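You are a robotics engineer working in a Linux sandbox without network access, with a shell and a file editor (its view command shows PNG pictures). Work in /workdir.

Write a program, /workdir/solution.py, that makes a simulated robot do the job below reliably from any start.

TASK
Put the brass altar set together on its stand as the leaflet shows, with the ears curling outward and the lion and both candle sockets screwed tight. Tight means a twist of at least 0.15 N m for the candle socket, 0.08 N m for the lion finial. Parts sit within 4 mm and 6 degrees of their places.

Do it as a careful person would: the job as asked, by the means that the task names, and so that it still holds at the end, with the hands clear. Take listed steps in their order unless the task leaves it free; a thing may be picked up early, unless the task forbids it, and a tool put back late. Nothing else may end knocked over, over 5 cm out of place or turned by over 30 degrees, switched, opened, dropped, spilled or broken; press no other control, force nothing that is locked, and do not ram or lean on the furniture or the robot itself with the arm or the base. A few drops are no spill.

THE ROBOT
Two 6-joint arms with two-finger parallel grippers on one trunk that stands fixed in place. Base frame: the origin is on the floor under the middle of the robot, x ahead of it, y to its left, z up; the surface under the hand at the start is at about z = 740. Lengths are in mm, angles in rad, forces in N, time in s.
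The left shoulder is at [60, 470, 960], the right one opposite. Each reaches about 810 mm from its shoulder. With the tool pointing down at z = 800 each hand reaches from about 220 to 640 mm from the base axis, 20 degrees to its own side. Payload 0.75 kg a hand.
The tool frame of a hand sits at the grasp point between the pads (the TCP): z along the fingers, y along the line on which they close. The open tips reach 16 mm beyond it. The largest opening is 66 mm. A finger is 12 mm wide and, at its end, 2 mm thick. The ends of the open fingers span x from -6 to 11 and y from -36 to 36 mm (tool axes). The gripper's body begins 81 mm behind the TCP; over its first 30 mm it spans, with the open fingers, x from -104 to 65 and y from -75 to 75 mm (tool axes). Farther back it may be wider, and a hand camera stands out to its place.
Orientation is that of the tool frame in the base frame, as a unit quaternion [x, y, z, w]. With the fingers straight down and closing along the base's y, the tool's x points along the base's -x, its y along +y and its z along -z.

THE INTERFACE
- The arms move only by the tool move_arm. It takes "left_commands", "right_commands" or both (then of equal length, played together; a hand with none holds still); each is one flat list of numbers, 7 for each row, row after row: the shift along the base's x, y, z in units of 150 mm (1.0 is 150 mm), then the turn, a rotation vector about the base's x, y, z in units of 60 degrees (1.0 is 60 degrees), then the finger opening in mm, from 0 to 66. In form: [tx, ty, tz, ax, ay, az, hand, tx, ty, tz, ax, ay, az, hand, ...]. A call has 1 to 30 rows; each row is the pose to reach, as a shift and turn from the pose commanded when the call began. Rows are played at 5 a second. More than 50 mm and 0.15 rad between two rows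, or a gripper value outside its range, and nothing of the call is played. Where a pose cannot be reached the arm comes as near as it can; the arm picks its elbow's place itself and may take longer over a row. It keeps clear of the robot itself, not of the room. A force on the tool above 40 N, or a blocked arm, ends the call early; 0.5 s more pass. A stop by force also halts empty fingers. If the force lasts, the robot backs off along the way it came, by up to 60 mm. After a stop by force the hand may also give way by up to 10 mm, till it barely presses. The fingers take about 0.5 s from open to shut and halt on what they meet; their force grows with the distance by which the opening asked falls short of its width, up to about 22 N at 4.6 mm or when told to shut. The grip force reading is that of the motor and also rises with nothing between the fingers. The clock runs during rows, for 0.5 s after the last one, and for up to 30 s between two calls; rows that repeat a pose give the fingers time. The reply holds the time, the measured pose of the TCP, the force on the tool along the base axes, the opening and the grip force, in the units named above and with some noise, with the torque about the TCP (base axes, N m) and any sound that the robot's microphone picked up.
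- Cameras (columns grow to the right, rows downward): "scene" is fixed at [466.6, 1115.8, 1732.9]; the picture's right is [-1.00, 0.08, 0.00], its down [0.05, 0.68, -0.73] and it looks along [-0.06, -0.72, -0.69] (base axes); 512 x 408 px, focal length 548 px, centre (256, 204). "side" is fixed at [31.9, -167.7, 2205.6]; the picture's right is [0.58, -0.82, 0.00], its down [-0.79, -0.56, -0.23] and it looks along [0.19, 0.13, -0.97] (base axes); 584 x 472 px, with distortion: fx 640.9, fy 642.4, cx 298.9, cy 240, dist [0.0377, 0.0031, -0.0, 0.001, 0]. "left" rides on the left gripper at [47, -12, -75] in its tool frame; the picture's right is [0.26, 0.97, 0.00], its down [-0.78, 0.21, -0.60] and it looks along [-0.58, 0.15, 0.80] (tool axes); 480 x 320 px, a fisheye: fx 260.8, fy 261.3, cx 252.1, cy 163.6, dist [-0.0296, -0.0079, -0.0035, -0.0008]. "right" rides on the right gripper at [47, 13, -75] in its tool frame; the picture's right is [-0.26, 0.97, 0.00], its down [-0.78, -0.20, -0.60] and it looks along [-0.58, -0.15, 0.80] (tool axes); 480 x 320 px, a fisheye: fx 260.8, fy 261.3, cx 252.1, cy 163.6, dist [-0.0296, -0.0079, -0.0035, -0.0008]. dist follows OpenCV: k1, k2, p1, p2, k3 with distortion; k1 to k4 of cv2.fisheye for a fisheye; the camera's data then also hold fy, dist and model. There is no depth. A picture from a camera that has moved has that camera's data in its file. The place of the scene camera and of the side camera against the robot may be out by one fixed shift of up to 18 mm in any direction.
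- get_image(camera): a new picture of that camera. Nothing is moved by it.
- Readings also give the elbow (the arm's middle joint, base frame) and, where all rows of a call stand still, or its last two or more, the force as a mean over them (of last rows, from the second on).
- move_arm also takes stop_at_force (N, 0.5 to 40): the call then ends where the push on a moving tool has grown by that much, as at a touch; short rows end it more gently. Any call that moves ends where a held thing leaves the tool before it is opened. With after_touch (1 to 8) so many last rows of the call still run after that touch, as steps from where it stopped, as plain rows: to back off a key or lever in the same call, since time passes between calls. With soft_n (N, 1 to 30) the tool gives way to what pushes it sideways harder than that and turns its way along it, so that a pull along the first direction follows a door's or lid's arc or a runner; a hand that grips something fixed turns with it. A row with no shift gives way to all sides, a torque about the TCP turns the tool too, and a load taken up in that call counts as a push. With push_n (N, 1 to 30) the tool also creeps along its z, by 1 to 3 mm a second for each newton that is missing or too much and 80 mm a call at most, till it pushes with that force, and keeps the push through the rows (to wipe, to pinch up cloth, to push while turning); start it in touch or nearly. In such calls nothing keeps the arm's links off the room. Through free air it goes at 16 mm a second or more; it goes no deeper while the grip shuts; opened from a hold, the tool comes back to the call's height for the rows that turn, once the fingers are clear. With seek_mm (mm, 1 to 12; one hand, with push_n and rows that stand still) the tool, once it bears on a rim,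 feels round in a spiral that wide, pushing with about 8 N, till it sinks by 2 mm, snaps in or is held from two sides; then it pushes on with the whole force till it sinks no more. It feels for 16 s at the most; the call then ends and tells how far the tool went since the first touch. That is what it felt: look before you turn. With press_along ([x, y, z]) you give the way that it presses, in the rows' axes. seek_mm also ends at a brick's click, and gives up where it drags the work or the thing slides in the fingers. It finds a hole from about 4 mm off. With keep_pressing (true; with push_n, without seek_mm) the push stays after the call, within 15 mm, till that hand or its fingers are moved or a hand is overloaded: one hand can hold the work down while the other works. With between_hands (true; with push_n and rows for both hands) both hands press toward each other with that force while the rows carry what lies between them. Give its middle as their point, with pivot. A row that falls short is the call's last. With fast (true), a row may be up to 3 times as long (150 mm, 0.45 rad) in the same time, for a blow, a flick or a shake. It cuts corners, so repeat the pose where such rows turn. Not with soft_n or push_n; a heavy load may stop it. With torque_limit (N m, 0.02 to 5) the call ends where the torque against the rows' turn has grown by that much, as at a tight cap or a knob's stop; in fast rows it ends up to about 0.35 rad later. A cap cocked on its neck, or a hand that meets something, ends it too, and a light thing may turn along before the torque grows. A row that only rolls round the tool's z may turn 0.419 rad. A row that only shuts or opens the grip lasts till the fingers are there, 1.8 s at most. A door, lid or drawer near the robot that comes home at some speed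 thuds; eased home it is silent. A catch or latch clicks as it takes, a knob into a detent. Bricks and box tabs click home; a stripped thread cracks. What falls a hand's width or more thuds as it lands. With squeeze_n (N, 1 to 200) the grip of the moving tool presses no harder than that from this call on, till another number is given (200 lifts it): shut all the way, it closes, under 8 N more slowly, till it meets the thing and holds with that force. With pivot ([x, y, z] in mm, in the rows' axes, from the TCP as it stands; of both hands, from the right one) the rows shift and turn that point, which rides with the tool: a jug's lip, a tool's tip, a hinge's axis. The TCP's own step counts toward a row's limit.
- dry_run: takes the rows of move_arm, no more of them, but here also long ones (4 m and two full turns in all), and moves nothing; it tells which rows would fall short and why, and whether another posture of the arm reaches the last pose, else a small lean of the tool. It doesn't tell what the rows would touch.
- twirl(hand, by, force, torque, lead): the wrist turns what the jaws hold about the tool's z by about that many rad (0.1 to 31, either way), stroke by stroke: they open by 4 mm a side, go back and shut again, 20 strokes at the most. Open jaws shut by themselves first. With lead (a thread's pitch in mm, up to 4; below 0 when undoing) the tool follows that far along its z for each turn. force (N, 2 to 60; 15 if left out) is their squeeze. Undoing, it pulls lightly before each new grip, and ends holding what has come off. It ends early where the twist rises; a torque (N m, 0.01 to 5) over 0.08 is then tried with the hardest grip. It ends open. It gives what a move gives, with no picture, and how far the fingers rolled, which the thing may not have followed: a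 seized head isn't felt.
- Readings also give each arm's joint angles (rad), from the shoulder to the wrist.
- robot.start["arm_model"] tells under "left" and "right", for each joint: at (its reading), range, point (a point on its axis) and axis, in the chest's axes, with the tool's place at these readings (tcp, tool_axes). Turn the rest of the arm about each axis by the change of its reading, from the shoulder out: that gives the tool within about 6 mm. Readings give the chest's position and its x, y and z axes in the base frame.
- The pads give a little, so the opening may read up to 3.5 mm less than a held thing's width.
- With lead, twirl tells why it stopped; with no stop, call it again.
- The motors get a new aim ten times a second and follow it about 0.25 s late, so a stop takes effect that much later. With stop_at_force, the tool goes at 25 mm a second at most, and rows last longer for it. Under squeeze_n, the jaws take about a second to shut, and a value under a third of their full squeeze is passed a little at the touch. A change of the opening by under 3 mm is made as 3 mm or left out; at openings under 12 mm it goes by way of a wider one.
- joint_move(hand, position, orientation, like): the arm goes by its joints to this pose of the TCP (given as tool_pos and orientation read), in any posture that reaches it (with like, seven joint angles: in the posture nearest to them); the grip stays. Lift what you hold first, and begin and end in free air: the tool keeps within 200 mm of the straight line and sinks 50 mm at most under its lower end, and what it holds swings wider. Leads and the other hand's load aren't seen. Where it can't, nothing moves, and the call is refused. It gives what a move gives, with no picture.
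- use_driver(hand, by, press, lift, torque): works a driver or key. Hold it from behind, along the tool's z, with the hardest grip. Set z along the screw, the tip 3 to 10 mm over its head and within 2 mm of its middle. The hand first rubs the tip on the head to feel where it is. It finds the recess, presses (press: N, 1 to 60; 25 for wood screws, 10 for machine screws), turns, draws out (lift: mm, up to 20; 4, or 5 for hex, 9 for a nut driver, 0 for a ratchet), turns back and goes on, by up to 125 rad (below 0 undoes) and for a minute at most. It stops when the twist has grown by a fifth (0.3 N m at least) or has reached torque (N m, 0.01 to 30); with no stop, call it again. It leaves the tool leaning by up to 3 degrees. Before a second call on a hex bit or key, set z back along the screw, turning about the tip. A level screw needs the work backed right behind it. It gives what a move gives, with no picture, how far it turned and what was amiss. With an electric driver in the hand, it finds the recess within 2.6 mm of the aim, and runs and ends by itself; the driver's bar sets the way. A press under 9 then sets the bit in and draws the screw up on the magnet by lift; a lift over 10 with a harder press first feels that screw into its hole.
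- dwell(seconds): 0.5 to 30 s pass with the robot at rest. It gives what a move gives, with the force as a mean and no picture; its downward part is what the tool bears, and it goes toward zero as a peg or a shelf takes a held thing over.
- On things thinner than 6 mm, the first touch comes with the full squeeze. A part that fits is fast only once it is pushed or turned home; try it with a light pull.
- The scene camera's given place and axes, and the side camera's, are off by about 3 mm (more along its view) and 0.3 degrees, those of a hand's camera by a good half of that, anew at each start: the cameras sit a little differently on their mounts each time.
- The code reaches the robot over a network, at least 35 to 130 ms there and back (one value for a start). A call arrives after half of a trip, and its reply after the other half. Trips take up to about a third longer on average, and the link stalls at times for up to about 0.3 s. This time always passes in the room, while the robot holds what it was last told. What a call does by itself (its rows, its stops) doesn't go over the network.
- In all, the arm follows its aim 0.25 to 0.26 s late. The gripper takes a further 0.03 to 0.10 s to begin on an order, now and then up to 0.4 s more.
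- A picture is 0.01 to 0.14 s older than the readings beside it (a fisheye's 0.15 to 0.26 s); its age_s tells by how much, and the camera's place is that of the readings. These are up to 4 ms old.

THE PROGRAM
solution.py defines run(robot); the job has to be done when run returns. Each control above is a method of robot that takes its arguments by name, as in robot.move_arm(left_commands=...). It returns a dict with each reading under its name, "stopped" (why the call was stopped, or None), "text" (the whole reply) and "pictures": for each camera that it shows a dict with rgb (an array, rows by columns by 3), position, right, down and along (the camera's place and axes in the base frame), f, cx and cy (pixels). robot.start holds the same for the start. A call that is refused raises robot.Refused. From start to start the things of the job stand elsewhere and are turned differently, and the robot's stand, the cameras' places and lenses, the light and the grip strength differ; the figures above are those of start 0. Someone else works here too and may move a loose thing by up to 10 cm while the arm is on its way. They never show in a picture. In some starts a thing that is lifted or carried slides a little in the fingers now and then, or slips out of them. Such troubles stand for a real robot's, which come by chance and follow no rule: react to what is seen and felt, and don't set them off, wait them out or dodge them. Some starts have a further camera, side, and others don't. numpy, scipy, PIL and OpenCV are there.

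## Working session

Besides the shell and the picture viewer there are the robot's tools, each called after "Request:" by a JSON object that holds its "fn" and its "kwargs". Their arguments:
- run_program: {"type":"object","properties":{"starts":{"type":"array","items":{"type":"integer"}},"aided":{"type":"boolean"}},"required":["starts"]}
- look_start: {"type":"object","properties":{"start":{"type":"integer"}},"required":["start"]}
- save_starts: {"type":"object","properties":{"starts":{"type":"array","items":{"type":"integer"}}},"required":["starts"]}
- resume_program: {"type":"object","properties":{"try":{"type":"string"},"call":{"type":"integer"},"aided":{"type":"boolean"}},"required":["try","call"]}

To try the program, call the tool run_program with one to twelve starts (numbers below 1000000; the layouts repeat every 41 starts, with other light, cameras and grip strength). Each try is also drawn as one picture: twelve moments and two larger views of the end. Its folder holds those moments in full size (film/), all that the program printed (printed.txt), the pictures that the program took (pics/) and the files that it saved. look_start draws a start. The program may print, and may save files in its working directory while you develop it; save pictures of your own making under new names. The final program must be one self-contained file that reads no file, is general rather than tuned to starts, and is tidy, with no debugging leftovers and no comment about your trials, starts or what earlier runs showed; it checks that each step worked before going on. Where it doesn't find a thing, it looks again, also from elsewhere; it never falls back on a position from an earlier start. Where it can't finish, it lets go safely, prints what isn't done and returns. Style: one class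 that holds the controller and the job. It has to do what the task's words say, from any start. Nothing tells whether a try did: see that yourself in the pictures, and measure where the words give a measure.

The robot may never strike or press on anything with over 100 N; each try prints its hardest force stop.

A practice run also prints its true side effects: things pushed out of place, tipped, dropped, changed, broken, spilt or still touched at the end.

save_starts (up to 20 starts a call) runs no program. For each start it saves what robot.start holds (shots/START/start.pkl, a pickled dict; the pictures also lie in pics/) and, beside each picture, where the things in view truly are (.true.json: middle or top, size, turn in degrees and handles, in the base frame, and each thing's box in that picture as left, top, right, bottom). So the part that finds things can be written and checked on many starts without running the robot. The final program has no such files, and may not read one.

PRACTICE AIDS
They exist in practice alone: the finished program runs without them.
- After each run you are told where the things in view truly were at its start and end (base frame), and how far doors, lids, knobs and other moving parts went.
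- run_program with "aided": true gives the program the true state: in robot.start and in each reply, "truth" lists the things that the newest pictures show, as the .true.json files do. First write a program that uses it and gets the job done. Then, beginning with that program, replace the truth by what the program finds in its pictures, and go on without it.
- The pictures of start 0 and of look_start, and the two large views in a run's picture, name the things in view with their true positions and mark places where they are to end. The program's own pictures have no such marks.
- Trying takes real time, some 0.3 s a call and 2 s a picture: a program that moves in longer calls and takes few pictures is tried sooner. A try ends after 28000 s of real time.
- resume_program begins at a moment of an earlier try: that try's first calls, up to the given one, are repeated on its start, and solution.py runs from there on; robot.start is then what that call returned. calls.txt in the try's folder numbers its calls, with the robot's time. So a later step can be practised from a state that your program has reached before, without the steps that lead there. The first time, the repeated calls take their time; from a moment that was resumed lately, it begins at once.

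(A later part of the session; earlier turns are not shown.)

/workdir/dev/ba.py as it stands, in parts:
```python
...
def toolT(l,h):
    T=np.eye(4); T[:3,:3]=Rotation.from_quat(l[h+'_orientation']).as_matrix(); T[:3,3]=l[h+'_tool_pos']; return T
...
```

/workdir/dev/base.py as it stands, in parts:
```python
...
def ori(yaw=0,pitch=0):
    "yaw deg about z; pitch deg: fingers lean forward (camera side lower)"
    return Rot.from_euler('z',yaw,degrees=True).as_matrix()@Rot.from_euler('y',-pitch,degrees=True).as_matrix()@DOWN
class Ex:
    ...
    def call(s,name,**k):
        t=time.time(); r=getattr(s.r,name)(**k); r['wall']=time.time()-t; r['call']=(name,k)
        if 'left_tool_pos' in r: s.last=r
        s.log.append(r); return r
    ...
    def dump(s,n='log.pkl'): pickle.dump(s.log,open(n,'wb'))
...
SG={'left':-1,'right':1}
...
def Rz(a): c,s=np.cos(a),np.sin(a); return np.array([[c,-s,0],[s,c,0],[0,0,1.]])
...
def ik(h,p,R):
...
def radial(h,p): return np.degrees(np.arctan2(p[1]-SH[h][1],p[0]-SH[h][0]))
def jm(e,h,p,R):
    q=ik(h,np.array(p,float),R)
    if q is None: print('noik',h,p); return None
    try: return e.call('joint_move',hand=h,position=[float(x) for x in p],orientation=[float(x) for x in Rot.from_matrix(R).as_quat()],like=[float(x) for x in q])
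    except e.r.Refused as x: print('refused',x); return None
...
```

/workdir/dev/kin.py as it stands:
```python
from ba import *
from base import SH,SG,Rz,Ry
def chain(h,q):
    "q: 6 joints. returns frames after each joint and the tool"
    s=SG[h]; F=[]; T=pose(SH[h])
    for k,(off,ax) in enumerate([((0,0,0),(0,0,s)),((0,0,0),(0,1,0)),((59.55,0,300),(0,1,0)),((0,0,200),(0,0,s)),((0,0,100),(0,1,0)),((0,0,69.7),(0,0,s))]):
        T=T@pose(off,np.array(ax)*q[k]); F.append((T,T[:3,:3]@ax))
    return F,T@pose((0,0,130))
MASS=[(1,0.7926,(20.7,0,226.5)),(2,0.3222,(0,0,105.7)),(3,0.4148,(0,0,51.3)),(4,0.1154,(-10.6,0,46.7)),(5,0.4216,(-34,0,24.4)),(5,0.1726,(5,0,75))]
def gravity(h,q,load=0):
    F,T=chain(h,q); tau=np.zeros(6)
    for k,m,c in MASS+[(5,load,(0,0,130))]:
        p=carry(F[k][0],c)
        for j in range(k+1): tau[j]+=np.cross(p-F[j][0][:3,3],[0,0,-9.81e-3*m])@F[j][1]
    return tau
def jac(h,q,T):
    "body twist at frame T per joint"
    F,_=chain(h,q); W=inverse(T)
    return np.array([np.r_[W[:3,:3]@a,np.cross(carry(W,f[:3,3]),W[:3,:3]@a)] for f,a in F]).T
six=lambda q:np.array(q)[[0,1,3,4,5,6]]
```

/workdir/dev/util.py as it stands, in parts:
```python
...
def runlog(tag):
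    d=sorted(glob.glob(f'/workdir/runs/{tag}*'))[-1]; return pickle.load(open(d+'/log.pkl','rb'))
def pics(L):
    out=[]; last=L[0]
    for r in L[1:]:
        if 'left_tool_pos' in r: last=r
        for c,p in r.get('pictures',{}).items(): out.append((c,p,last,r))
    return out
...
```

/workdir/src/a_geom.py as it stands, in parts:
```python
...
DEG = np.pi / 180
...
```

```bash
cd /workdir/dev && cat > an5.py <<'EOF'
from kin import *
from base import ik
def track(run):
    L=runlog(run); cmd={h:toolT(L[0],h) for h in('left','right')}; out=[]; prev=L[0]
    for r in L[1:]:
        n,k=r['call']
        if n=='get_image': continue
        if n=='joint_move':
            h=k['hand']; T=np.eye(4); T[:3,:3]=Rotation.from_quat(k['orientation']).as_matrix(); T[:3,3]=k['position']; cmd[h]=T; hold=0
        elif n=='move_arm':
            h='left' if 'left_commands' in k else 'right'; rows=np.reshape(k[h+'_commands'],(-1,7)); row=rows[-1]; T=cmd[h].copy()
            T[:3,3]+=row[:3]*150; T[:3,:3]=Rotation.from_rotvec(row[3:6]*60*DEG).as_matrix()@T[:3,:3]; cmd[h]=T
        else: continue
        qc=ik(h,cmd[h][:3,3],cmd[h][:3,:3]); q=six(r[h+'_joint angles']); q0=six(prev[h+'_joint angles'])
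        if qc is not None: out.append(Rec(h=h,n=n,qc=six(qc),q=q,q0=q0,tau=gravity(h,q),stopped=r['stopped'],clock=r['clock'],text=r['text'],cmd=cmd[h],T=toolT(r,h)))
        prev=r
    return out
if __name__=='__main__':
    O=track('009_start3')
    for o in O[:48]:
        print(o.h[0],o.n[0],'dq',' '.join(f'{x:6.1f}' for x in (o.q-o.q0)/DEG),'| err',' '.join(f'{x:5.2f}' for x in (o.q-o.qc)/DEG),'| tau',' '.join(f'{x:5.2f}' for x in o.tau[1:]),o.stopped or '')
    print(O[5].text)
EOF
python an5.py
```

```text
r j dq  -55.4  -56.0   39.2    0.0   15.9  -55.4 | err  0.30  0.24  0.04  0.00 -0.09  0.07 | tau  0.31  3.53 -0.01  0.14  0.00 
l j dq  -54.2  -50.1   37.6    0.0   11.4  -54.1 | err  0.36  0.47 -0.07  0.00  0.03  0.19 | tau  0.33  3.53 -0.01  0.14  0.00 
l m dq    0.0   -0.1    0.1    0.0    0.0   -0.1 | err  0.36  0.36  0.04  0.00  0.03  0.07 | tau  0.32  3.53 -0.01  0.14  0.00 
l j dq   52.7   35.9   -6.9   -1.9  -50.2    8.9 | err -0.44  0.15  1.08  0.29  0.49 -0.48 | tau  4.08  3.64  0.02  0.38 -0.00 
l m dq    0.4   17.6   12.9   -3.8  -33.5    4.1 | err -0.43  0.13 -0.00  1.07  0.24 -1.63 | tau  4.93  2.66  0.02  0.40 -0.00 
l m dq    0.0    0.8    0.3    0.3    0.4    0.4 | err -0.50  0.22 -0.13  1.37  0.39 -1.70 | tau  4.94  2.59  0.02  0.39  0.00 
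l m dq    0.1  -17.6  -13.0    3.2   32.4   -3.5 | err -0.39  1.01  1.49  0.40 -0.23 -0.39 | tau  4.15  3.62  0.03  0.38  0.00 
l j dq   15.0   51.1  -76.9   23.5   31.2  -28.9 | err -0.12  0.98  0.40 -0.37  0.57  0.53 | tau  8.79  3.73 -0.29  0.29  0.03 
l m dq    0.0    0.8   19.6    3.8  -21.2  -10.3 | err -0.25  0.92 -0.31 -0.27  0.56  0.34 | tau  8.77  3.67 -0.28  0.27  0.03 
l m dq    0.2    0.3    0.4   -0.2    0.1    0.2 | err -0.21  0.53  0.57 -0.07  0.13 -0.17 | tau  8.77  3.65 -0.28  0.26  0.03 
l m dq    0.0   -1.7  -19.4   -3.2   20.1    9.3 | err -0.21  0.57  2.09  0.01 -0.65 -0.34 | tau  8.76  3.74 -0.29  0.30  0.03 
l j dq  -30.7  -19.6   31.3  -19.1    7.3   35.0 | err -0.13  1.78  0.15  0.21 -0.33 -0.58 | tau  7.11  3.54 -0.00  0.11  0.00 
l m dq   -0.1    3.1   16.1   -0.2  -21.5    0.2 | err -0.36  0.34  0.27  0.01  0.19  0.07 | tau  7.10  3.27  0.00  0.14  0.00 
l m dq    0.2    2.2   -0.1    0.2   -0.5   -0.9 | err -0.39  0.50  1.34 -0.04 -0.18 -0.14 | tau  7.20  3.19 -0.00  0.12  0.00 
l j dq   27.3    1.9   -6.9  -52.9   10.5 -140.6 | err -0.16  0.60  1.02  0.44  0.03  0.40 | tau  7.26  3.10  0.43 -0.20  0.08 
l m dq    0.1    1.6    0.5   -1.5   -2.9    2.4 | err -0.28  0.55  0.20  0.42 -0.13 -0.37 | tau  7.36  3.07  0.43 -0.20  0.08 
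l m dq    0.1    0.2    0.6   -0.1   -0.1    0.8 | err -0.24  0.63  0.13  0.31 -0.22 -0.34 | tau  7.34  3.05  0.42 -0.21  0.08 
l j dq  -16.7    0.3   -3.4   40.5   -4.3  212.0 | err  0.13  0.42  1.12  0.20 -0.24 -0.58 | tau  7.56  3.24  0.24  0.02 -0.00 
l m dq    0.0    1.4    0.3   -0.5   -3.7    1.4 | err  0.27  0.11  0.46  0.32  0.05 -0.64 | tau  7.65  3.22  0.23  0.04  0.00 
l m dq    0.0    0.4    0.8   -0.4   -0.5    0.8 | err  0.36  0.07  0.73 -0.01 -0.25  0.10 | tau  7.64  3.18  0.24  0.03  0.00 
l j dq    3.1  -22.9   34.4   11.6  -20.5  -84.4 | err -0.19  1.67 -0.29 -0.05  0.43  0.40 | tau  5.53  3.05  0.01  0.26 -0.00 
l m dq    0.1    0.5    2.3    0.2   -5.8   -0.8 | err -0.27  0.44 -0.15  0.03  0.32  0.06 | tau  5.51  2.98  0.01  0.30  0.00 
l m dq    0.0    1.1    0.2   -0.1   -0.3    0.0 | err -0.36  0.29  0.26  0.19 -0.03 -0.29 | tau  5.56  2.92  0.01  0.29  0.00 
l m dq    0.3  -11.2  -12.8    0.1   25.8   -0.1 | err -0.07  1.37  1.67  0.00 -0.74 -0.03 | tau  5.09  3.58  0.01  0.27 -0.00 
l j dq  -16.3   22.2  -33.9   -7.3   28.2  -62.1 | err -0.07  0.42  1.27  0.30 -0.19  0.38 | tau  7.08  3.44 -0.02  0.00  0.00 
l m dq    0.0    1.2    5.3   -0.5   -8.5    0.0 | err -0.08  0.80 -0.39  0.19  0.42 -0.53 | tau  7.15  3.41 -0.02  0.03 -0.00 
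l m dq    0.0    0.0    1.3   -0.2   -0.6    1.2 | err -0.13  0.86 -0.17 -0.12  0.19 -0.23 | tau  7.13  3.39 -0.01  0.02 -0.00 
l m dq    0.1   -0.7   -6.4    0.1    8.9   -0.8 | err -0.01  1.57  1.53 -0.13 -0.34  0.34 | tau  7.11  3.43 -0.01 -0.00  0.00 
l j dq   31.8  -13.1   19.3    7.5   -4.6   54.7 | err  0.06  1.62 -0.06 -0.37  0.13 -0.30 | tau  5.90  3.42 -0.00  0.04 -0.00 
l m dq    0.0   -0.1    5.4    0.8   -6.7    0.3 | err  0.14  1.45 -0.31  0.06  0.75 -0.22 | tau  5.83  3.36 -0.01  0.06  0.00 
l m dq    0.0    0.0    0.5   -0.4   -1.2    0.2 | err  0.17  1.16  0.05  0.05  0.16 -0.10 | tau  5.83  3.36 -0.00  0.07 -0.00 
l m dq    0.0   -1.4   -4.6    0.0    7.3    0.0 | err  0.17  1.44  1.11  0.05  0.13 -0.03 | tau  5.77  3.43 -0.00  0.05  0.00 
l j dq  -25.3   42.1  -63.0   20.4   36.6   49.7 | err  0.08  1.29 -0.19 -0.25  0.51 -0.10 | tau  8.73  3.22 -0.13 -0.16 -0.00 
l m dq    0.0   -1.5   21.7   -2.3  -20.6   -6.8 | err  0.17  1.98 -0.71  0.00  0.34  0.32 | tau  8.67  3.23 -0.13 -0.16 -0.00 
l m dq    0.0    0.0    0.2   -0.2    0.0   -0.6 | err  0.26  2.16  0.04  0.02 -0.30  0.06 | tau  8.67  3.23 -0.13 -0.16  0.00 
l j dq   -4.1  -37.0   63.6  -18.3  -67.4  -35.5 | err  0.17  1.60 -0.11 -0.08  0.34  0.29 | tau  5.78  3.09  0.01  0.35 -0.00 
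l m dq   -0.1    0.7    2.0   -0.1   -5.9   -0.2 | err  0.29  0.40  0.10 -0.17 -0.01  0.43 | tau  5.78  3.03  0.01  0.38  0.00 
l m dq   -0.2    1.2    0.0    0.6    0.1   -0.7 | err  0.26  0.37  0.29  0.22 -0.26 -0.11 | tau  5.83  2.96  0.00  0.37  0.00 
l m dq    0.0  -12.1  -12.1    0.1   26.0   -0.2 | err  0.26  1.10  1.94  0.08 -0.81  0.05 | tau  5.32  3.65  0.00  0.35  0.00 
l j dq   29.9   34.7  -53.3   19.6   19.1  -48.1 | err  0.06  0.38  1.48 -0.51 -0.16  0.30 | tau  8.46  3.75 -0.30  0.29  0.00 
l m dq    0.0    4.2   15.9    4.8  -20.9  -10.1 | err  0.12  0.73 -0.27 -0.59  0.43  0.44 | tau  8.58  3.59 -0.29  0.26 -0.00 
l m dq   -0.1    0.5    0.5    0.3   -0.3   -0.2 | err -0.04  0.69  0.18 -0.08  0.01 -0.29 | tau  8.58  3.57 -0.29  0.25 -0.00 
l m dq    0.1   -4.1  -15.8   -4.3   20.5    9.4 | err  0.07  1.25  2.97  0.03 -1.03 -0.66 | tau  8.50  3.74 -0.31  0.28  0.00 
l j dq  -25.4   -7.0    8.7  -23.4    5.9   13.4 | err -0.45  2.07  0.08  0.23 -0.06 -0.24 | tau  7.93  3.68 -0.04  0.23 -0.02 
l m dq    0.6   -0.9   11.5   -0.6  -12.5    1.1 | err -0.29  2.01  0.11  0.26  0.09 -0.34 | tau  7.81  3.63 -0.03  0.25 -0.02 
l m dq    0.0    0.0    0.1    0.0    0.1    0.0 | err -0.10  1.53  1.00  0.17 -0.01 -0.34 | tau  7.81  3.62 -0.03  0.25 -0.02 
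l m dq    0.1   -0.5  -11.5    0.1   12.5   -0.5 | err -0.05  1.89  1.64  0.02 -0.46  0.07 | tau  7.84  3.69 -0.03  0.25 -0.02 
l j dq   -3.1  -49.0   64.4    3.5   -4.0  -26.0 | err  0.47  0.97 -0.09 -0.40  0.01  0.77 | tau  2.73  3.39 -0.11  0.07  0.00 
clock: 9.5
left_tool_pos: [320.5, 175.5, 822.7]
left_orientation: [0.373, 0.907, -0.075, 0.179]
left_ft_force: [0.5, 0.0, 2.2]
left_mean force: [0.09, -0.25, 1.82]
left_torque: [0.01, -0.01, -0.03]
left_finger_gap: 65.9
left_grip_force: 0.0
left_joint angles: [0.862, 0.229, 0.0, 2.22, -0.094, 0.304, 0.164]
left_elbow: [141.9, 374.0, 1239.0]
right_tool_pos: [200.3, -479.5, 1078.2]
right_orientation: [-0.001, 1.0, 0.0, -0.003]
right_ft_force: [1.7, 0.5, 1.4]
right_mean force: [1.52, 0.88, 1.24]
right_torque: [0.02, -0.06, -0.02]
right_finger_gap: 65.9
right_grip_force: 0.2
right_joint angles: [-0.066, -0.723, 0.0, 2.114, 0.0, 1.756, -0.07]
right_elbow: [-92.9, -460.0, 1224.9]
left joints allow a turn about the tool's z of: [3.142, -2.793]
chest position: [0.1, 0.2, 960.1]
chest axes: [[1.0, 0.0, 0.0], [0.0, 1.0, 0.0], [0.0, 0.0, 1.0]]
```

```bash
cd /workdir/dev && cat > /tmp/t.py <<'EOF'
import sys; sys.path.insert(0,'/workdir/dev')
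from an5 import *
O=track('008_start0')
print(len(O))
for o in O[-46:]:
    print(o.h[0],o.n[0],'%.1f'%o.clock,'dq',' '.join(f'{x:5.2f}' for x in (o.q-o.q0)/DEG),'| err',' '.join(f'{x:5.2f}' for x in (o.q-o.qc)/DEG),'| cmd',o.cmd[:3,3],'e',o.T[:3,3]-o.cmd[:3,3])
L=runlog('008_start0'); r=[r for r in L if 'clock' in r][-1]; print({k:v for k,v in r.items() if k.startswith('left')})
p=pics(L)[-1][1]; print({k:v for k,v in p.items() if k!='rgb'})
EOF
python /tmp/t.py
```

```text
92
l m 78.1 dq  0.00  0.00  0.00  0.00  0.00  0.00 | err  0.37  0.25  1.30  0.01 -0.47 -0.09 | cmd [403. 180. 900.] e [-6.1  1.7 -7.8]
l m 80.1 dq -0.11  0.17 -0.23  0.00  0.11  0.00 | err  0.35  0.30  1.27 -0.01 -0.42  0.01 | cmd [404. 180. 900.] e [-6.2  1.8 -8.6]
l m 82.0 dq -0.11  0.23 -0.40  0.00  0.06  0.00 | err  0.41  0.27  1.26 -0.05 -0.50  0.21 | cmd [406. 180. 900.] e [-6.5  1.7 -8.5]
l m 84.0 dq -0.17  0.06 -0.17  0.00  0.11 -0.29 | err  0.42  0.07  1.49 -0.09 -0.52  0.13 | cmd [408. 180. 900.] e [-6.9  2.5 -8.3]
l m 86.0 dq -0.40  0.63 -0.80  0.11  0.29 -0.40 | err  0.37  0.18  1.49 -0.05 -0.52  0.12 | cmd [412. 180. 900.] e [-6.8  2.6 -9. ]
l m 87.9 dq  0.00  0.00 -0.11  0.00  0.00  0.00 | err  0.28  0.31  1.18 -0.04 -0.44  0.02 | cmd [411. 180. 900.] e [-5.4  2.4 -8.8]
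l m 89.9 dq  0.00  0.11  0.00  0.00  0.00  0.00 | err  0.19  0.56  0.98 -0.02 -0.37 -0.08 | cmd [410. 180. 900.] e [-3.9  2.2 -8.7]
l m 91.9 dq  0.00  0.00 -0.11  0.00  0.00  0.00 | err  0.11  0.68  0.66  0.00 -0.30 -0.18 | cmd [409. 180. 900.] e [-2.8  2.1 -8.7]
l m 93.8 dq -0.11  0.00  0.11  0.00  0.00 -0.11 | err -0.10  0.81  0.57  0.02 -0.23 -0.39 | cmd [408. 180. 900.] e [-1.8  2.3 -8.8]
l m 95.8 dq  0.11  0.00  0.00  0.00 -0.06  0.11 | err -0.16  1.07  0.18  0.06 -0.15 -0.48 | cmd [406. 180. 900.] e [ 0.1  2.3 -9. ]
l m 97.8 dq  0.06 -0.11  0.57  0.00 -0.11  0.29 | err -0.28  1.21  0.35  0.10 -0.13 -0.39 | cmd [404. 180. 900.] e [ -0.9   3.7 -11.6]
l m 99.8 dq  0.40 -0.40  0.80 -0.11 -0.23  0.52 | err -0.24  1.32  0.37  0.07 -0.09 -0.28 | cmd [400. 180. 900.] e [ -1.6   3.6 -12.1]
l m 101.7 dq  0.52 -0.40  0.74 -0.17 -0.06  0.69 | err -0.09  1.43  0.34 -0.02  0.11 -0.01 | cmd [396. 180. 900.] e [ -1.9   3.  -12.3]
l m 103.7 dq  0.00 -0.11  0.00  0.00  0.00 -0.11 | err  0.27  0.81  1.12 -0.10 -0.15  0.29 | cmd [400. 180. 900.] e [ -6.1   2.9 -12.2]
l m 105.6 dq  0.00  0.00 -0.11  0.00  0.00  0.00 | err  0.38  0.92  0.83 -0.12 -0.09  0.40 | cmd [400. 181. 900.] e [ -5.7   1.7 -11.8]
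l m 107.6 dq  0.00  0.00 -0.11  0.00  0.00 -0.06 | err  0.49  1.03  0.55 -0.14 -0.03  0.46 | cmd [400. 182. 900.] e [ -5.5   0.7 -11.4]
l m 109.6 dq -0.29  0.00  0.00  0.00 -0.11 -0.34 | err  0.30  1.13  0.38 -0.17 -0.09  0.24 | cmd [400. 183. 900.] e [ -3.9   1.1 -11.2]
l m 111.5 dq  0.00  0.00  0.11  0.00  0.00  0.00 | err  0.41  1.24  0.33 -0.19 -0.03  0.35 | cmd [400. 184. 900.] e [ -3.8   0.3 -11.2]
l m 113.5 dq -0.23 -0.11  0.52  0.06 -0.17 -0.17 | err  0.40  1.35  0.52 -0.17 -0.08  0.41 | cmd [400. 186. 900.] e [ -4.5   0.3 -13.2]
l m 115.5 dq -0.29 -0.06  0.17  0.00 -0.11 -0.29 | err  0.32  1.50  0.36 -0.22 -0.08  0.36 | cmd [400. 188. 900.] e [ -3.8   0.6 -13.2]
l m 117.5 dq -0.29 -0.52  0.92  0.11 -0.40 -0.40 | err  0.47  1.42  0.63 -0.20 -0.25  0.44 | cmd [400. 192. 900.] e [ -5.1   0.2 -13.5]
l m 119.4 dq  0.00 -0.11  0.00  0.00  0.00  0.00 | err  0.36  1.20  0.79 -0.17 -0.31  0.32 | cmd [400. 191. 900.] e [ -5.1   1.4 -13.1]
l m 121.4 dq  0.00  0.00  0.00  0.00  0.17  0.00 | err  0.25  1.09  0.95 -0.15 -0.19  0.20 | cmd [400. 190. 900.] e [ -5.3   2.8 -13. ]
l m 123.3 dq  0.00  0.00 -0.11  0.00  0.00  0.00 | err  0.14  0.98  1.00 -0.13 -0.25  0.08 | cmd [400. 189. 900.] e [ -5.1   3.7 -12.6]
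l m 125.3 dq  0.00  0.00  0.00  0.00  0.00  0.00 | err  0.04  0.87  1.16 -0.10 -0.31 -0.04 | cmd [400. 188. 900.] e [ -4.8   4.5 -12.4]
l m 127.3 dq  0.00  0.00 -0.57  0.00  0.23  0.06 | err -0.18  0.66  0.92 -0.06 -0.19 -0.22 | cmd [400. 186. 900.] e [-3.2  5.  -9.8]
l m 129.2 dq  0.11  0.00 -0.23  0.00  0.17  0.23 | err -0.28  0.44  1.02 -0.02 -0.14 -0.22 | cmd [400. 184. 900.] e [-2.9  5.9 -8.6]
l m 131.2 dq  0.46  0.40 -0.69 -0.11  0.23  0.57 | err -0.24  0.40  1.00 -0.04 -0.15 -0.11 | cmd [400. 180. 900.] e [-3.   5.1 -8. ]
l m 133.2 dq  0.34  0.29 -0.69 -0.06  0.29  0.34 | err -0.31  0.25  0.99 -0.02 -0.11 -0.23 | cmd [400. 176. 900.] e [-2.8  5.6 -7.9]
l m 135.1 dq  0.00  0.11  0.00  0.00 -0.11  0.00 | err  0.10  0.81  0.31 -0.10  0.02  0.23 | cmd [400. 180. 900.] e [-2.4  1.2 -7.5]
l m 137.1 dq  0.00  0.00  0.00  0.00  0.00  0.00 | err  0.10  0.89  0.40 -0.10 -0.15  0.24 | cmd [400. 180. 901.] e [-2.4  1.3 -8.6]
l m 139.1 dq  0.00  0.00  0.00  0.00  0.00  0.00 | err  0.10  0.97  0.49 -0.11 -0.32  0.24 | cmd [400. 180. 902.] e [-2.5  1.5 -9.8]
l m 141.0 dq  0.00  0.00  0.00  0.00  0.40  0.00 | err  0.10  1.05  0.57 -0.11 -0.09  0.25 | cmd [400. 180. 903.] e [ -3.3   2.1 -11.1]
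l m 143.0 dq  0.00  0.00  0.00  0.00  0.00  0.00 | err  0.10  1.14  0.66 -0.11 -0.25  0.25 | cmd [400. 180. 904.] e [ -3.2   2.1 -11.9]
l m 144.9 dq  0.00  0.00  0.00  0.00  0.29  0.00 | err  0.10  1.30  0.84 -0.12 -0.31  0.26 | cmd [400. 180. 906.] e [ -4.    3.  -13.9]
l m 146.9 dq  0.00 -0.11  0.00  0.00  0.40  0.00 | err  0.10  1.34  1.02 -0.12 -0.24  0.27 | cmd [400. 180. 908.] e [ -4.8   3.7 -16. ]
l m 148.9 dq  0.00 -0.17 -0.11  0.00  0.52  0.00 | err  0.10  1.48  1.27 -0.13 -0.41  0.29 | cmd [400. 180. 912.] e [ -5.7   4.6 -17.6]
l m 150.8 dq  0.00 -0.11  0.00  0.00  0.11  0.00 | err  0.10  1.29  1.18 -0.13 -0.12  0.28 | cmd [400. 180. 911.] e [ -5.5   4.7 -16.1]
l m 152.8 dq  0.00  0.00 -0.11  0.00 -0.29  0.00 | err  0.10  1.21  0.97 -0.13 -0.24  0.28 | cmd [400. 180. 910.] e [ -4.6   4.2 -14.6]
l m 154.8 dq  0.00 -0.11  0.00  0.00 -0.11  0.00 | err  0.10  1.02  0.88 -0.12 -0.19  0.27 | cmd [400. 180. 909.] e [ -4.4   4.  -13.3]
l m 156.7 dq  0.00  0.00  0.00  0.00 -0.23 -0.11 | err  0.10  0.94  0.79 -0.12 -0.24  0.15 | cmd [400. 180. 908.] e [ -3.6   3.1 -11.9]
l m 158.7 dq  0.00  0.00  0.00  0.00 -0.29  0.00 | err  0.10  0.78  0.61 -0.12 -0.19  0.14 | cmd [400. 180. 906.] e [-3.   2.5 -9.6]
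l m 160.6 dq  0.00  0.00  0.11  0.00 -0.29  0.00 | err  0.10  0.62  0.55 -0.11 -0.14  0.14 | cmd [400. 180. 904.] e [-2.4  2.1 -7.7]
l m 162.6 dq  0.00  0.00  0.17  0.00 -0.63  0.00 | err  0.10  0.29  0.37 -0.10 -0.09  0.12 | cmd [400. 180. 900.] e [-1.5  1.  -4.1]
l m 164.6 dq  0.00  0.34  0.23  0.00 -0.69  0.00 | err  0.10  0.30  0.26 -0.09 -0.11  0.10 | cmd [400. 180. 896.] e [-1.   0.8 -3.7]
l m 166.5 dq  0.00  0.06  0.00  0.00  0.52  0.00 | err  0.10  0.69  0.60 -0.10 -0.27  0.12 | cmd [400. 180. 900.] e [-2.7  2.1 -8.2]
{'left_tool_pos': [397.3, 182.1, 891.8], 'left_orientation': [0.299, 0.951, -0.022, 0.075], 'left_ft_force': [-0.4, -0.2, 0.2], 'left_mean force': [-0.07, -0.02, -0.07], 'left_torque': [-0.02, -0.05, 0.02], 'left_finger_gap': 65.7, 'left_grip_force': 0.0, 'left_joint angles': [0.716, 0.305, 0.0, 1.749, -0.024, 0.934, 0.117], 'left_elbow': [171.1, 374.0, 1227.9]}
{'position': array([342.8, 204.5, 958.8]), 'right': array([ 0.35,  0.94, -0.04]), 'down': array([ 0.67, -0.22,  0.71]), 'along': array([ 0.66, -0.27, -0.7 ]), 'f': 260.8, 'cx': 252.1, 'cy': 163.6, 'fy': 261.3, 'dist': array([-0.03, -0.01, -0.  , -0.  ]), 'model': 'fisheye', 'age_s': 0.19}
```

```bash
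cd /workdir && cat > solution.py <<'EOF'
import sys; sys.path.insert(0,'/workdir/dev')
from base import *
from kin import chain, six
from a_geom import *
def run(robot):
    e=Ex(robot); rng=np.random.default_rng(1); rec=[]
    H=('left','right')
    def play(Q0,rows,tag):
        k={}
        for h in H:
            T0=chain(h,Q0[h])[1]; out=[]
            for d in rows:
                T=chain(h,Q0[h]+d)[1]
                out+=[*((T[:3,3]-T0[:3,3])/150),*(Rotation.from_matrix(T[:3,:3]@T0[:3,:3].T).as_rotvec()/(60*DEG)),66]
            k[h+'_commands']=[float(x) for x in out]
        r=e.call('move_arm',**k)
        for h in H: Q0[h]=Q0[h]+rows[-1]
        rec.append((tag,np.array(rows),{h:Q0[h].copy() for h in H},r))
    for P,pitch in (((330,330,1000),0),((520,200,1020),45)):
        Q={}
        for h in H:
            p=np.array(P,float)*[1,1 if h=='left' else -1,1]; R=ori(radial(h,p),pitch); jm(e,h,p,R); Q[h]=six(ik(h,p,R))
        for amp,n in ((2,1),(2,2),(2,5),(3,12),(2.6,4)):
            base=np.zeros(6)
            for i in range(12):
                s=(1 if i%2 else -1); tgt=s*(amp/2+rng.uniform(-.15,.15,6))*DEG*np.array([1,1,-1,1,1,1])*np.array([.7,1,1,.8,.8,.8])
                d=tgt-base; base=tgt
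                play(Q,[d*(j+1)/n for j in range(n)]+[d],('step',amp,n))
            play(Q,[-base],('home',))
        for i in range(8):
            d=rng.uniform(-.5,.5,6)*DEG*(1 if i%2 else -1); A=np.array([.7,1.3,1.1,.6,.6,.7])*DEG*np.array([1,1,-1,1,1,1])
            rows=[d+A*(1-j/7)*(-1)**j for j in range(7) for _ in (0,1)]+[d,d]
            play(Q,rows,('dither',))
        for s in (1,-1,1,-1):
            for i in range(14):
                d=s*np.array([.08,.14,-.12,.08,.08,.08])*DEG
                play(Q,[d],('creep',s,i))
    pickle.dump(rec,open('rec.pkl','wb'))
EOF
```

```text
(no output)
```

Request:
{"fn": "run_program", "kwargs": {"starts": [3,5], "aided": true}}

```text
start 3: the program ran to its end; ended at 377 s after 262 calls; force stops 0; side effects: none; picture: runs/010_start3/film.png
truly, at the start (base frame, mm): altar stand middle [391.0, 124.0, 755.0], turned -90.0 degrees; candlestick foot middle [449.0, 523.0, 822.0], turned -131.0 degrees; brass baluster middle [275.0, 294.0, 763.0], turned -126.0 degrees; wax catcher middle [226.0, 431.0, 753.0], turned 99.0 degrees; brass sleeve middle [415.0, 425.0, 760.0], turned -19.0 degrees; altar candle middle [250.0, -133.0, 781.0], turned -92.0 degrees; candlestick foot middle [423.0, -255.0, 822.0], turned 21.0 degrees; brass baluster middle [569.0, 48.0, 763.0], turned -13.0 degrees; wax catcher middle [414.0, -435.0, 753.0], turned -74.0 degrees; brass sleeve middle [333.0, -296.0, 760.0], turned 116.0 degrees; altar candle middle [245.0, -293.0, 781.0], turned -92.0 degrees; brass incense burner middle [549.0, 302.0, 791.0], turned -132.0 degrees; burner ear middle [248.0, -192.0, 787.0], turned -92.0 degrees; burner ear middle [246.0, -248.0, 787.0], turned -92.0 degrees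; burner lid middle [523.0, -332.0, 761.0], turned -80.0 degrees; candle socket middle [254.0, 99.0, 756.0], turned 55.0 degrees
truly, at the end (base frame, mm): altar stand middle [391.0, 124.0, 755.0], turned -90.0 degrees; candlestick foot middle [449.0, 523.0, 822.0], turned -131.0 degrees; brass baluster middle [275.0, 294.0, 763.0], turned -126.0 degrees; wax catcher middle [226.0, 431.0, 753.0], turned 99.0 degrees; brass sleeve middle [415.0, 425.0, 760.0], turned -19.0 degrees; altar candle middle [250.0, -133.0, 781.0], turned -92.0 degrees; candlestick foot middle [423.0, -255.0, 822.0], turned 21.0 degrees; brass baluster middle [569.0, 48.0, 763.0], turned -13.0 degrees; wax catcher middle [414.0, -435.0, 753.0], turned -74.0 degrees; brass sleeve middle [333.0, -296.0, 760.0], turned 116.0 degrees; altar candle middle [245.0, -293.0, 781.0], turned -92.0 degrees; brass incense burner middle [549.0, 302.0, 791.0], turned -132.0 degrees; burner ear middle [248.0, -192.0, 787.0], turned -92.0 degrees; burner ear middle [246.0, -248.0, 787.0], turned -92.0 degrees; burner lid middle [523.0, -332.0, 761.0], turned -80.0 degrees; candle socket middle [254.0, 99.0, 756.0], turned 55.0 degrees

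start 5: the program ran to its end; ended at 385 s after 262 calls; force stops 0; side effects: none; picture: runs/010_start5/film.png
truly, at the start (base frame, mm): altar stand middle [481.0, 34.0, 755.0], turned -92.0 degrees; candlestick foot middle [600.0, 340.0, 822.0], turned -91.0 degrees; brass baluster middle [509.0, 329.0, 763.0], turned 77.0 degrees; wax catcher middle [418.0, 347.0, 753.0], turned 103.0 degrees; brass sleeve middle [493.0, 432.0, 760.0], turned -152.0 degrees; altar candle middle [271.0, -156.0, 781.0], turned -84.0 degrees; candlestick foot middle [559.0, -250.0, 822.0], turned 57.0 degrees; brass baluster middle [495.0, -471.0, 763.0], turned -69.0 degrees; wax catcher middle [413.0, -383.0, 753.0], turned -93.0 degrees; brass sleeve middle [298.0, 129.0, 760.0], turned 74.0 degrees; altar candle middle [288.0, -315.0, 781.0], turned -84.0 degrees; brass incense burner middle [657.0, 169.0, 791.0], turned -90.0 degrees; burner ear middle [278.0, -215.0, 787.0], turned -84.0 degrees; burner ear middle [283.0, -270.0, 787.0], turned -84.0 degrees; burner lid middle [607.0, -133.0, 761.0], turned 119.0 degrees; candle socket middle [299.0, -65.0, 756.0], turned 37.0 degrees
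truly, at the end (base frame, mm): altar stand middle [481.0, 34.0, 755.0], turned -92.0 degrees; candlestick foot middle [600.0, 340.0, 822.0], turned -91.0 degrees; brass baluster middle [509.0, 329.0, 763.0], turned 77.0 degrees; wax catcher middle [418.0, 347.0, 753.0], turned 103.0 degrees; brass sleeve middle [493.0, 432.0, 760.0], turned -152.0 degrees; altar candle middle [271.0, -156.0, 781.0], turned -84.0 degrees; candlestick foot middle [559.0, -250.0, 822.0], turned 57.0 degrees; brass baluster middle [495.0, -471.0, 763.0], turned -69.0 degrees; wax catcher middle [413.0, -383.0, 753.0], turned -93.0 degrees; brass sleeve middle [298.0, 129.0, 760.0], turned 74.0 degrees; altar candle middle [288.0, -315.0, 781.0], turned -84.0 degrees; brass incense burner middle [657.0, 169.0, 791.0], turned -90.0 degrees; burner ear middle [278.0, -215.0, 787.0], turned -84.0 degrees; burner ear middle [283.0, -270.0, 787.0], turned -84.0 degrees; burner lid middle [607.0, -133.0, 761.0], turned 119.0 degrees; candle socket middle [299.0, -65.0, 756.0], turned 37.0 degrees
```

```bash
cd /workdir/dev && cat > an6.py <<'EOF'
from kin import *
for run in ('010_start3','010_start5'):
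    rec=pickle.load(open(f'/workdir/runs/{run}/rec.pkl','rb')); n=len(rec)//2
    for part in (rec[:n],rec[n:]):
      for h in ('left','right'):
        print(run,h,'tau',gravity(h,part[0][2][h]))
        err=lambda x:(six(x[3][h+'_joint angles'])-x[2][h])/DEG*[1,1,1,1,1,1]
        F=lambda v:' '.join(f'{x:5.2f}' for x in v)
        for tag in sorted({x[0] for x in part if x[0][0]=='step'}):
            E=np.array([err(x) for x in part if x[0]==tag])[2:]; a,b=E[0::2],E[1::2]
            print('  ',tag[1:],'mid',F((a.mean(0)+b.mean(0))/2),'half',F(abs(a.mean(0)-b.mean(0))/2),'sd',F(np.sqrt((a.var(0,ddof=1)+b.var(0,ddof=1))/2)))
        E=np.array([err(x) for x in part if x[0][0]=='dither']); print('   dither mid',F(E.mean(0)),' '*34,'sd',F(E.std(0,ddof=1)))
        if h=='right' and run.endswith('5'): break
EOF
python an6.py | head -42; cat > /tmp/t.py <<'EOF'
import sys; sys.path.insert(0,'/workdir/dev')
from kin import *
rec=pickle.load(open(f'/workdir/runs/010_start5/rec.pkl','rb')); h='left'
C=[x for x in rec if x[0][0]=='creep'][56:]
for j in range(6):
    print('cmd ',' '.join(f'{x:3.0f}' for x in [(x[2][h][j]-C[0][2][h][j])/DEG/0.0879 for x in C[14:]]))
    print('read',' '.join(f'{x:3.0f}' for x in [(six(x[3][h+'_joint angles'])[j]-C[0][2][h][j])/DEG/0.0879 for x in C[14:]]))
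EOF
python /tmp/t.py
```

```text
010_start3 left tau [ 0.    3.44  3.52  0.01  0.16 -0.  ]
   (2, 1) mid -0.13  0.60  0.64 -0.00  0.05 -0.22 half  0.18  0.54  0.66  0.13  0.21  0.28 sd  0.12  0.07  0.13  0.18  0.06  0.14
   (2, 2) mid  0.07  0.79  0.47 -0.02  0.05  0.00 half  0.18  0.45  0.55  0.17  0.14  0.19 sd  0.18  0.13  0.13  0.15  0.14  0.27
   (2, 5) mid -0.03  0.60  0.57  0.00 -0.03 -0.01 half  0.29  0.53  0.65  0.16  0.21  0.29 sd  0.12  0.10  0.15  0.09  0.14  0.10
   (2.6, 4) mid -0.05  0.67  0.44  0.02  0.07 -0.15 half  0.23  0.44  0.53  0.14  0.12  0.31 sd  0.16  0.12  0.14  0.15  0.11  0.28
   (3, 12) mid  0.05  0.66  0.52 -0.06  0.01 -0.05 half  0.21  0.46  0.52  0.15  0.12  0.15 sd  0.17  0.12  0.14  0.18  0.11  0.20
   dither mid -0.09  0.68  0.57  0.02  0.03 -0.06                                    sd  0.11  0.10  0.14  0.05  0.13  0.15
010_start3 right tau [ 0.    3.44  3.52  0.01  0.16 -0.  ]
   (2, 1) mid  0.07  0.67  0.53  0.07  0.15 -0.03 half  0.31  0.44  0.47  0.08  0.12  0.17 sd  0.09  0.15  0.21  0.12  0.21  0.15
   (2, 2) mid  0.14  0.66  0.49 -0.03  0.13  0.12 half  0.32  0.43  0.46  0.10  0.14  0.16 sd  0.11  0.18  0.15  0.10  0.15  0.13
   (2, 5) mid  0.01  0.58  0.57  0.10  0.07 -0.07 half  0.35  0.48  0.48  0.12  0.14  0.29 sd  0.18  0.10  0.09  0.11  0.13  0.18
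   (2.6, 4) mid -0.03  0.67  0.49 -0.01  0.07 -0.10 half  0.35  0.43  0.44  0.11  0.13  0.29 sd  0.08  0.15  0.12  0.09  0.09  0.12
   (3, 12) mid -0.02  0.64  0.50 -0.01  0.01 -0.06 half  0.24  0.49  0.47  0.20  0.09  0.14 sd  0.12  0.12  0.15  0.14  0.17  0.13
   dither mid  0.01  0.73  0.54  0.01  0.05 -0.05                                    sd  0.10  0.18  0.25  0.13  0.06  0.13
010_start3 left tau [ 0.    5.71  3.89  0.    0.59 -0.  ]
   (2, 1) mid -0.03  1.14  0.32  0.04  0.48 -0.15 half  0.18  0.61  0.49  0.08  0.07  0.35 sd  0.10  0.10  0.13  0.37  0.20  0.20
   (2, 2) mid -0.02  1.15  0.55  0.17  0.23 -0.23 half  0.18  0.68  0.62  0.08  0.15  0.13 sd  0.10  0.10  0.12  0.35  0.14  0.37
   (2, 5) mid -0.02  1.04  0.61  0.12  0.31 -0.16 half  0.18  0.60  0.50  0.34  0.05  0.04 sd  0.08  0.06  0.09  0.34  0.09  0.36
   (2.6, 4) mid  0.01  0.93  0.81 -0.09  0.07 -0.02 half  0.20  0.64  0.52  0.13  0.02  0.23 sd  0.07  0.12  0.22  0.14  0.21  0.25
   (3, 12) mid -0.05  0.95  0.75  0.28  0.16 -0.26 half  0.14  0.64  0.55  0.49  0.08  0.24 sd  0.07  0.08  0.18  0.36  0.22  0.33
   dither mid  0.02  0.97  0.77  0.04  0.27  0.09                                    sd  0.08  0.12  0.08  0.18  0.12  0.18
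010_start3 right tau [ 0.    5.71  3.89  0.    0.59 -0.  ]
   (2, 1) mid  0.00  1.04  0.42 -0.01  0.48  0.05 half  0.24  0.61  0.47  0.29  0.16  0.02 sd  0.06  0.15  0.28  0.28  0.19  0.22
   (2, 2) mid  0.02  1.00  0.59 -0.07  0.29  0.01 half  0.29  0.64  0.47  0.18  0.13  0.04 sd  0.08  0.15  0.20  0.33  0.19  0.33
   (2, 5) mid -0.04  0.95  0.65 -0.07  0.27 -0.03 half  0.29  0.65  0.54  0.06  0.22  0.07 sd  0.07  0.11  0.13  0.35  0.13  0.32
   (2.6, 4) mid -0.03  1.00  0.67  0.03  0.19 -0.15 half  0.34  0.62  0.52  0.08  0.28  0.02 sd  0.11  0.10  0.13  0.42  0.17  0.40
   (3, 12) mid -0.00  0.99  0.61 -0.05  0.37 -0.03 half  0.36  0.68  0.53  0.04  0.25  0.19 sd  0.12  0.08  0.12  0.29  0.09  0.31
   dither mid -0.02  1.11  0.54  0.14  0.37 -0.01                                    sd  0.09  0.08  0.08  0.23  0.23  0.18
010_start5 left tau [ 0.    3.44  3.52  0.01  0.16 -0.  ]
   (2, 1) mid -0.03  0.62  0.55  0.00  0.06 -0.01 half  0.19  0.47  0.49  0.19  0.18  0.32 sd  0.10  0.15  0.15  0.13  0.19  0.15
   (2, 2) mid  0.07  0.65  0.51 -0.04  0.04  0.02 half  0.21  0.45  0.48  0.17  0.10  0.33 sd  0.07  0.13  0.08  0.11  0.10  0.23
   (2, 5) mid -0.02  0.65  0.52 -0.01  0.09 -0.05 half  0.22  0.48  0.55  0.11  0.20  0.26 sd  0.11  0.14  0.15  0.11  0.19  0.15
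   (2.6, 4) mid -0.08  0.62  0.53  0.10  0.08 -0.05 half  0.19  0.44  0.48  0.20  0.10  0.22 sd  0.13  0.09  0.18  0.19  0.16  0.14
   (3, 12) mid -0.00  0.68  0.50  0.10  0.05 -0.02 half  0.12  0.51  0.54  0.17  0.20  0.18 sd  0.10  0.14  0.17  0.12  0.12  0.21
   dither mid -0.05  0.65  0.57 -0.01  0.03 -0.19                                    sd  0.08  0.14  0.13  0.09  0.09  0.11
010_start5 right tau [ 0.    3.44  3.52  0.01  0.16 -0.  ]
   (2, 1) mid -0.08  0.51  0.52  0.01  0.22 -0.13 half  0.26  0.43  0.51  0.15  0.15  0.37 sd  0.13  0.17  0.19  0.13  0.20  0.10
   (2, 2) mid -0.02  0.60  0.53 -0.00  0.06 -0.04 half  0.22  0.37  0.38  0.17  0.02  0.24 sd  0.11  0.12  0.13  0.08  0.14  0.17
   (2, 5) mid  0.02  0.67  0.51 -0.08  0.08 -0.06 half  0.22  0.45  0.47  0.14  0.11  0.25 sd  0.08  0.14  0.12  0.12  0.14  0.16
   (2.6, 4) mid -0.01  0.67  0.45  0.05  0.10 -0.13 half  0.25  0.44  0.48  0.21  0.12  0.34 sd  0.17  0.08  0.08  0.14  0.13  0.15
   (3, 12) mid -0.01  0.69  0.42 -0.07  0.15 -0.01 half  0.25  0.43  0.49  0.19  0.14  0.29 sd  0.09  0.13  0.20  0.13  0.17  0.12
   dither mid  0.02  0.59  0.66  0.00 -0.01  0.04                                    sd  0.10  0.12  0.20  0.08  0.17  0.15
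cmd   11  10   9   8   7   6   5   5   4   3   2   1   0  -1   0   1   2   3   4   5   5   6   7   8   9  10  11  12  11  10   9   8   7   6   5   5   4   3   2   1   0  -1
read  11  11  11  11  10  10   8   6   6   3   2   2   0   0   0   0   0   0   0   2   3   4   5   5   5   8   8  10  10  10  10  10   9   9   8   6   5   4   4   3   2   2
cmd   19  18  16  14  13  11  10   8   6   5   3   2   0  -2   0   2   3   5   6   8  10  11  13  14  16  18  19  21  19  18  16  14  13  11  10   8   6   5   3   2   0  -2
read  25  26  26  26  26  26  25  25  25  23  23  23  20  18  18  18  17  17  17  17  17  17  18  19  21  23  25  27  27  27  27  27  27  27  27  27  27  26  23  23  20  18
cmd  -16 -15 -14 -12 -11 -10  -8  -7  -5  -4  -3  -1   0   1   0  -1  -3  -4  -5  -7  -8 -10 -11 -12 -14 -15 -16 -18 -16 -15 -14 -12 -11 -10  -8  -7  -5  -4  -3  -1   0   1
read  -7  -7  -8  -8  -8  -7  -7  -6  -4  -2  -2  -2  -0   2   2   3   3   2   2   2   2   2   1  -0  -0  -2  -6  -7 -10 -10 -10 -10  -7  -7  -7  -6  -5  -4  -2  -2  -0   4
cmd   11  10   9   8   7   6   5   5   4   3   2   1   0  -1   0   1   2   3   4   5   5   6   7   8   9  10  11  12  11  10   9   8   7   6   5   5   4   3   2   1   0  -1
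read  13  13  11  11  13  11  11  13   9  11  13  11  11   7   5   4   2   0  -1   2   2   2   2  13  13  11  11   9  13  15  15  15  11  11  11  11   9  11   8   8  -1  -2
cmd   11  10   9   8   7   6   5   5   4   3   2   1   0  -1   0   1   2   3   4   5   5   6   7   8   9  10  11  12  11  10   9   8   7   6   5   5   4   3   2   1   0  -1
read  13  13  13  13  14   8   8   8   6   6   6   6   6   6   6   6   7   7   6   6   5   8   8  10  10  12  12  13  14  15  15  15   8   8   8   8   7   7   7   7   7   1
cmd   11  10   9   8   7   6   5   5   4   3   2   1   0  -1   0   1   2   3   4   5   5   6   7   8   9  10  11  12  11  10   9   8   7   6   5   5   4   3   2   1   0  -1
read  10   8   8   8   5   5   2  -1  -1  -4  -7  -7  -7  -9  -9  -7  -2   2   4   4   8   8  10   2   2  10  10  11  11  10   5   4   3   3   3   0  -1  -3  -3  -3   2   4
```

```bash
cd /workdir/dev && cat > /tmp/t.py <<'EOF'
import sys; sys.path.insert(0,'/workdir/dev')
from kin import *
F=lambda v:' '.join(f'{x:5.2f}' for x in v)
for run in ('010_start3','010_start5'):
    rec=pickle.load(open(f'/workdir/runs/{run}/rec.pkl','rb')); n=len(rec)//2
    for part in (rec[:n],rec[n:]):
      for h in ('left','right'):
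        def err(x):
            T=toolT(x[3],h); C=chain(h,x[2][h])[1]; az=x[2][h][0]*SG[h]
            return np.r_[Rz(az).T@(T[:3,3]-C[:3,3]),Rz(az).T@Rotation.from_matrix(T[:3,:3]@C[:3,:3].T).as_rotvec()/DEG,(six(x[3][h+'_joint angles'])-x[2][h])/DEG]
        R=[]
        for tag in sorted({x[0] for x in part if x[0][0]=='step'}):
            E=np.array([err(x) for x in part if x[0]==tag])[2:]; a,b=E[0::2],E[1::2]; R+=[a-a.mean(0),b-b.mean(0)]
        R=np.concatenate(R)*np.sqrt(5/4); D=np.array([err(x) for x in part if x[0][0]=='dither'])
        print(run,h,'sd rad,tan,z',F(R.std(0)[:3]),'rot',F(R.std(0)[3:6]),'| dither',F(D.std(0,ddof=1)[:3]))
        if run.endswith('5') and h=='left': print(np.corrcoef(R[:,6:].T))
h='left'
print([np.round(toolT(x[3],h)[:3,3]-chain(h,six(x[3][h+'_joint angles']))[1][:3,3],1).tolist() for x in rec[::20]])
print(rec[20][3]['text'])
EOF
python /tmp/t.py
```

```text
010_start3 left sd rad,tan,z  0.57  0.49  0.39 rot  0.16  0.12  0.16 | dither  0.62  0.64  0.81
010_start3 right sd rad,tan,z  0.54  0.43  0.43 rot  0.11  0.12  0.12 | dither  1.19  0.25  0.43
010_start3 left sd rad,tan,z  0.48  0.47  0.47 rot  0.19  0.10  0.13 | dither  0.38  0.78  1.28
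010_start3 right sd rad,tan,z  0.59  0.61  0.50 rot  0.16  0.11  0.10 | dither  0.69  0.83  0.87
010_start5 left sd rad,tan,z  0.40  0.50  0.46 rot  0.14  0.14  0.14 | dither  0.56  0.49  0.53
[[ 1.    0.09 -0.06 -0.48  0.1   0.63]
 [ 0.09  1.   -0.73  0.27  0.57  0.1 ]
 [-0.06 -0.73  1.   -0.09 -0.85 -0.15]
 [-0.48  0.27 -0.09  1.    0.04 -0.17]
 [ 0.1   0.57 -0.85  0.04  1.    0.19]
 [ 0.63  0.1  -0.15 -0.17  0.19  1.  ]]
010_start5 right sd rad,tan,z  0.41  0.57  0.43 rot  0.13  0.12  0.14 | dither  0.96  0.54  0.75
010_start5 left sd rad,tan,z  0.55  0.56  0.49 rot  0.18  0.14  0.15 | dither  0.74  1.15  0.79
[[ 1.    0.04 -0.23 -0.72  0.27  0.78]
 [ 0.04  1.   -0.72 -0.05  0.32 -0.01]
 [-0.23 -0.72  1.    0.32 -0.77 -0.17]
 [-0.72 -0.05  0.32  1.   -0.32 -0.77]
 [ 0.27  0.32 -0.77 -0.32  1.    0.16]
 [ 0.78 -0.01 -0.17 -0.77  0.16  1.  ]]
010_start5 right sd rad,tan,z  0.43  0.70  0.51 rot  0.21  0.12  0.14 | dither  0.85  0.74  0.84
[[-0.2, 0.0, -0.2], [0.2, -0.0, -0.1], [0.3, 0.0, -0.2], [0.0, -0.1, -0.0], [0.1, 0.1, 0.1], [0.1, -0.2, 0.2], [0.2, -0.4, 0.1], [0.2, -0.5, 0.8], [0.2, 0.2, 0.3], [-0.1, -0.2, 0.1], [0.4, -0.1, -0.4], [-0.3, -0.6, 0.5], [0.2, -0.1, 0.7]]
clock: 26.2
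left_tool_pos: [325.7, 326.8, 994.3]
left_orientation: [0.237, 0.971, 0.001, -0.018]
left_ft_force: [-3.3, 2.2, -1.6]
left_torque: [-0.01, -0.04, -0.05]
left_finger_gap: 65.9
left_grip_force: 0.2
left_joint angles: [0.49, -0.14, 0.0, 1.951, 0.007, 1.365, 0.01]
left_elbow: [75.0, 461.8, 1265.0]
right_tool_pos: [325.5, -327.4, 994.1]
right_orientation: [-0.237, 0.971, 0.0, -0.017]
right_ft_force: [-3.3, -2.5, -2.5]
right_torque: [0.02, -0.07, 0.08]
right_finger_gap: 65.9
right_grip_force: 0.1
right_joint angles: [0.487, -0.141, 0.0, 1.953, 0.009, 1.363, 0.007]
right_elbow: [75.0, -462.1, 1264.9]
left joints allow a turn about the tool's z of: [2.967, -2.967]
right joints allow a turn about the tool's z of: [2.967, -2.967]
chest position: [-0.1, -0.0, 959.9]
chest axes: [[1.0, 0.0, 0.0], [0.0, 1.0, 0.0], [0.0, 0.0, 1.0]]
```

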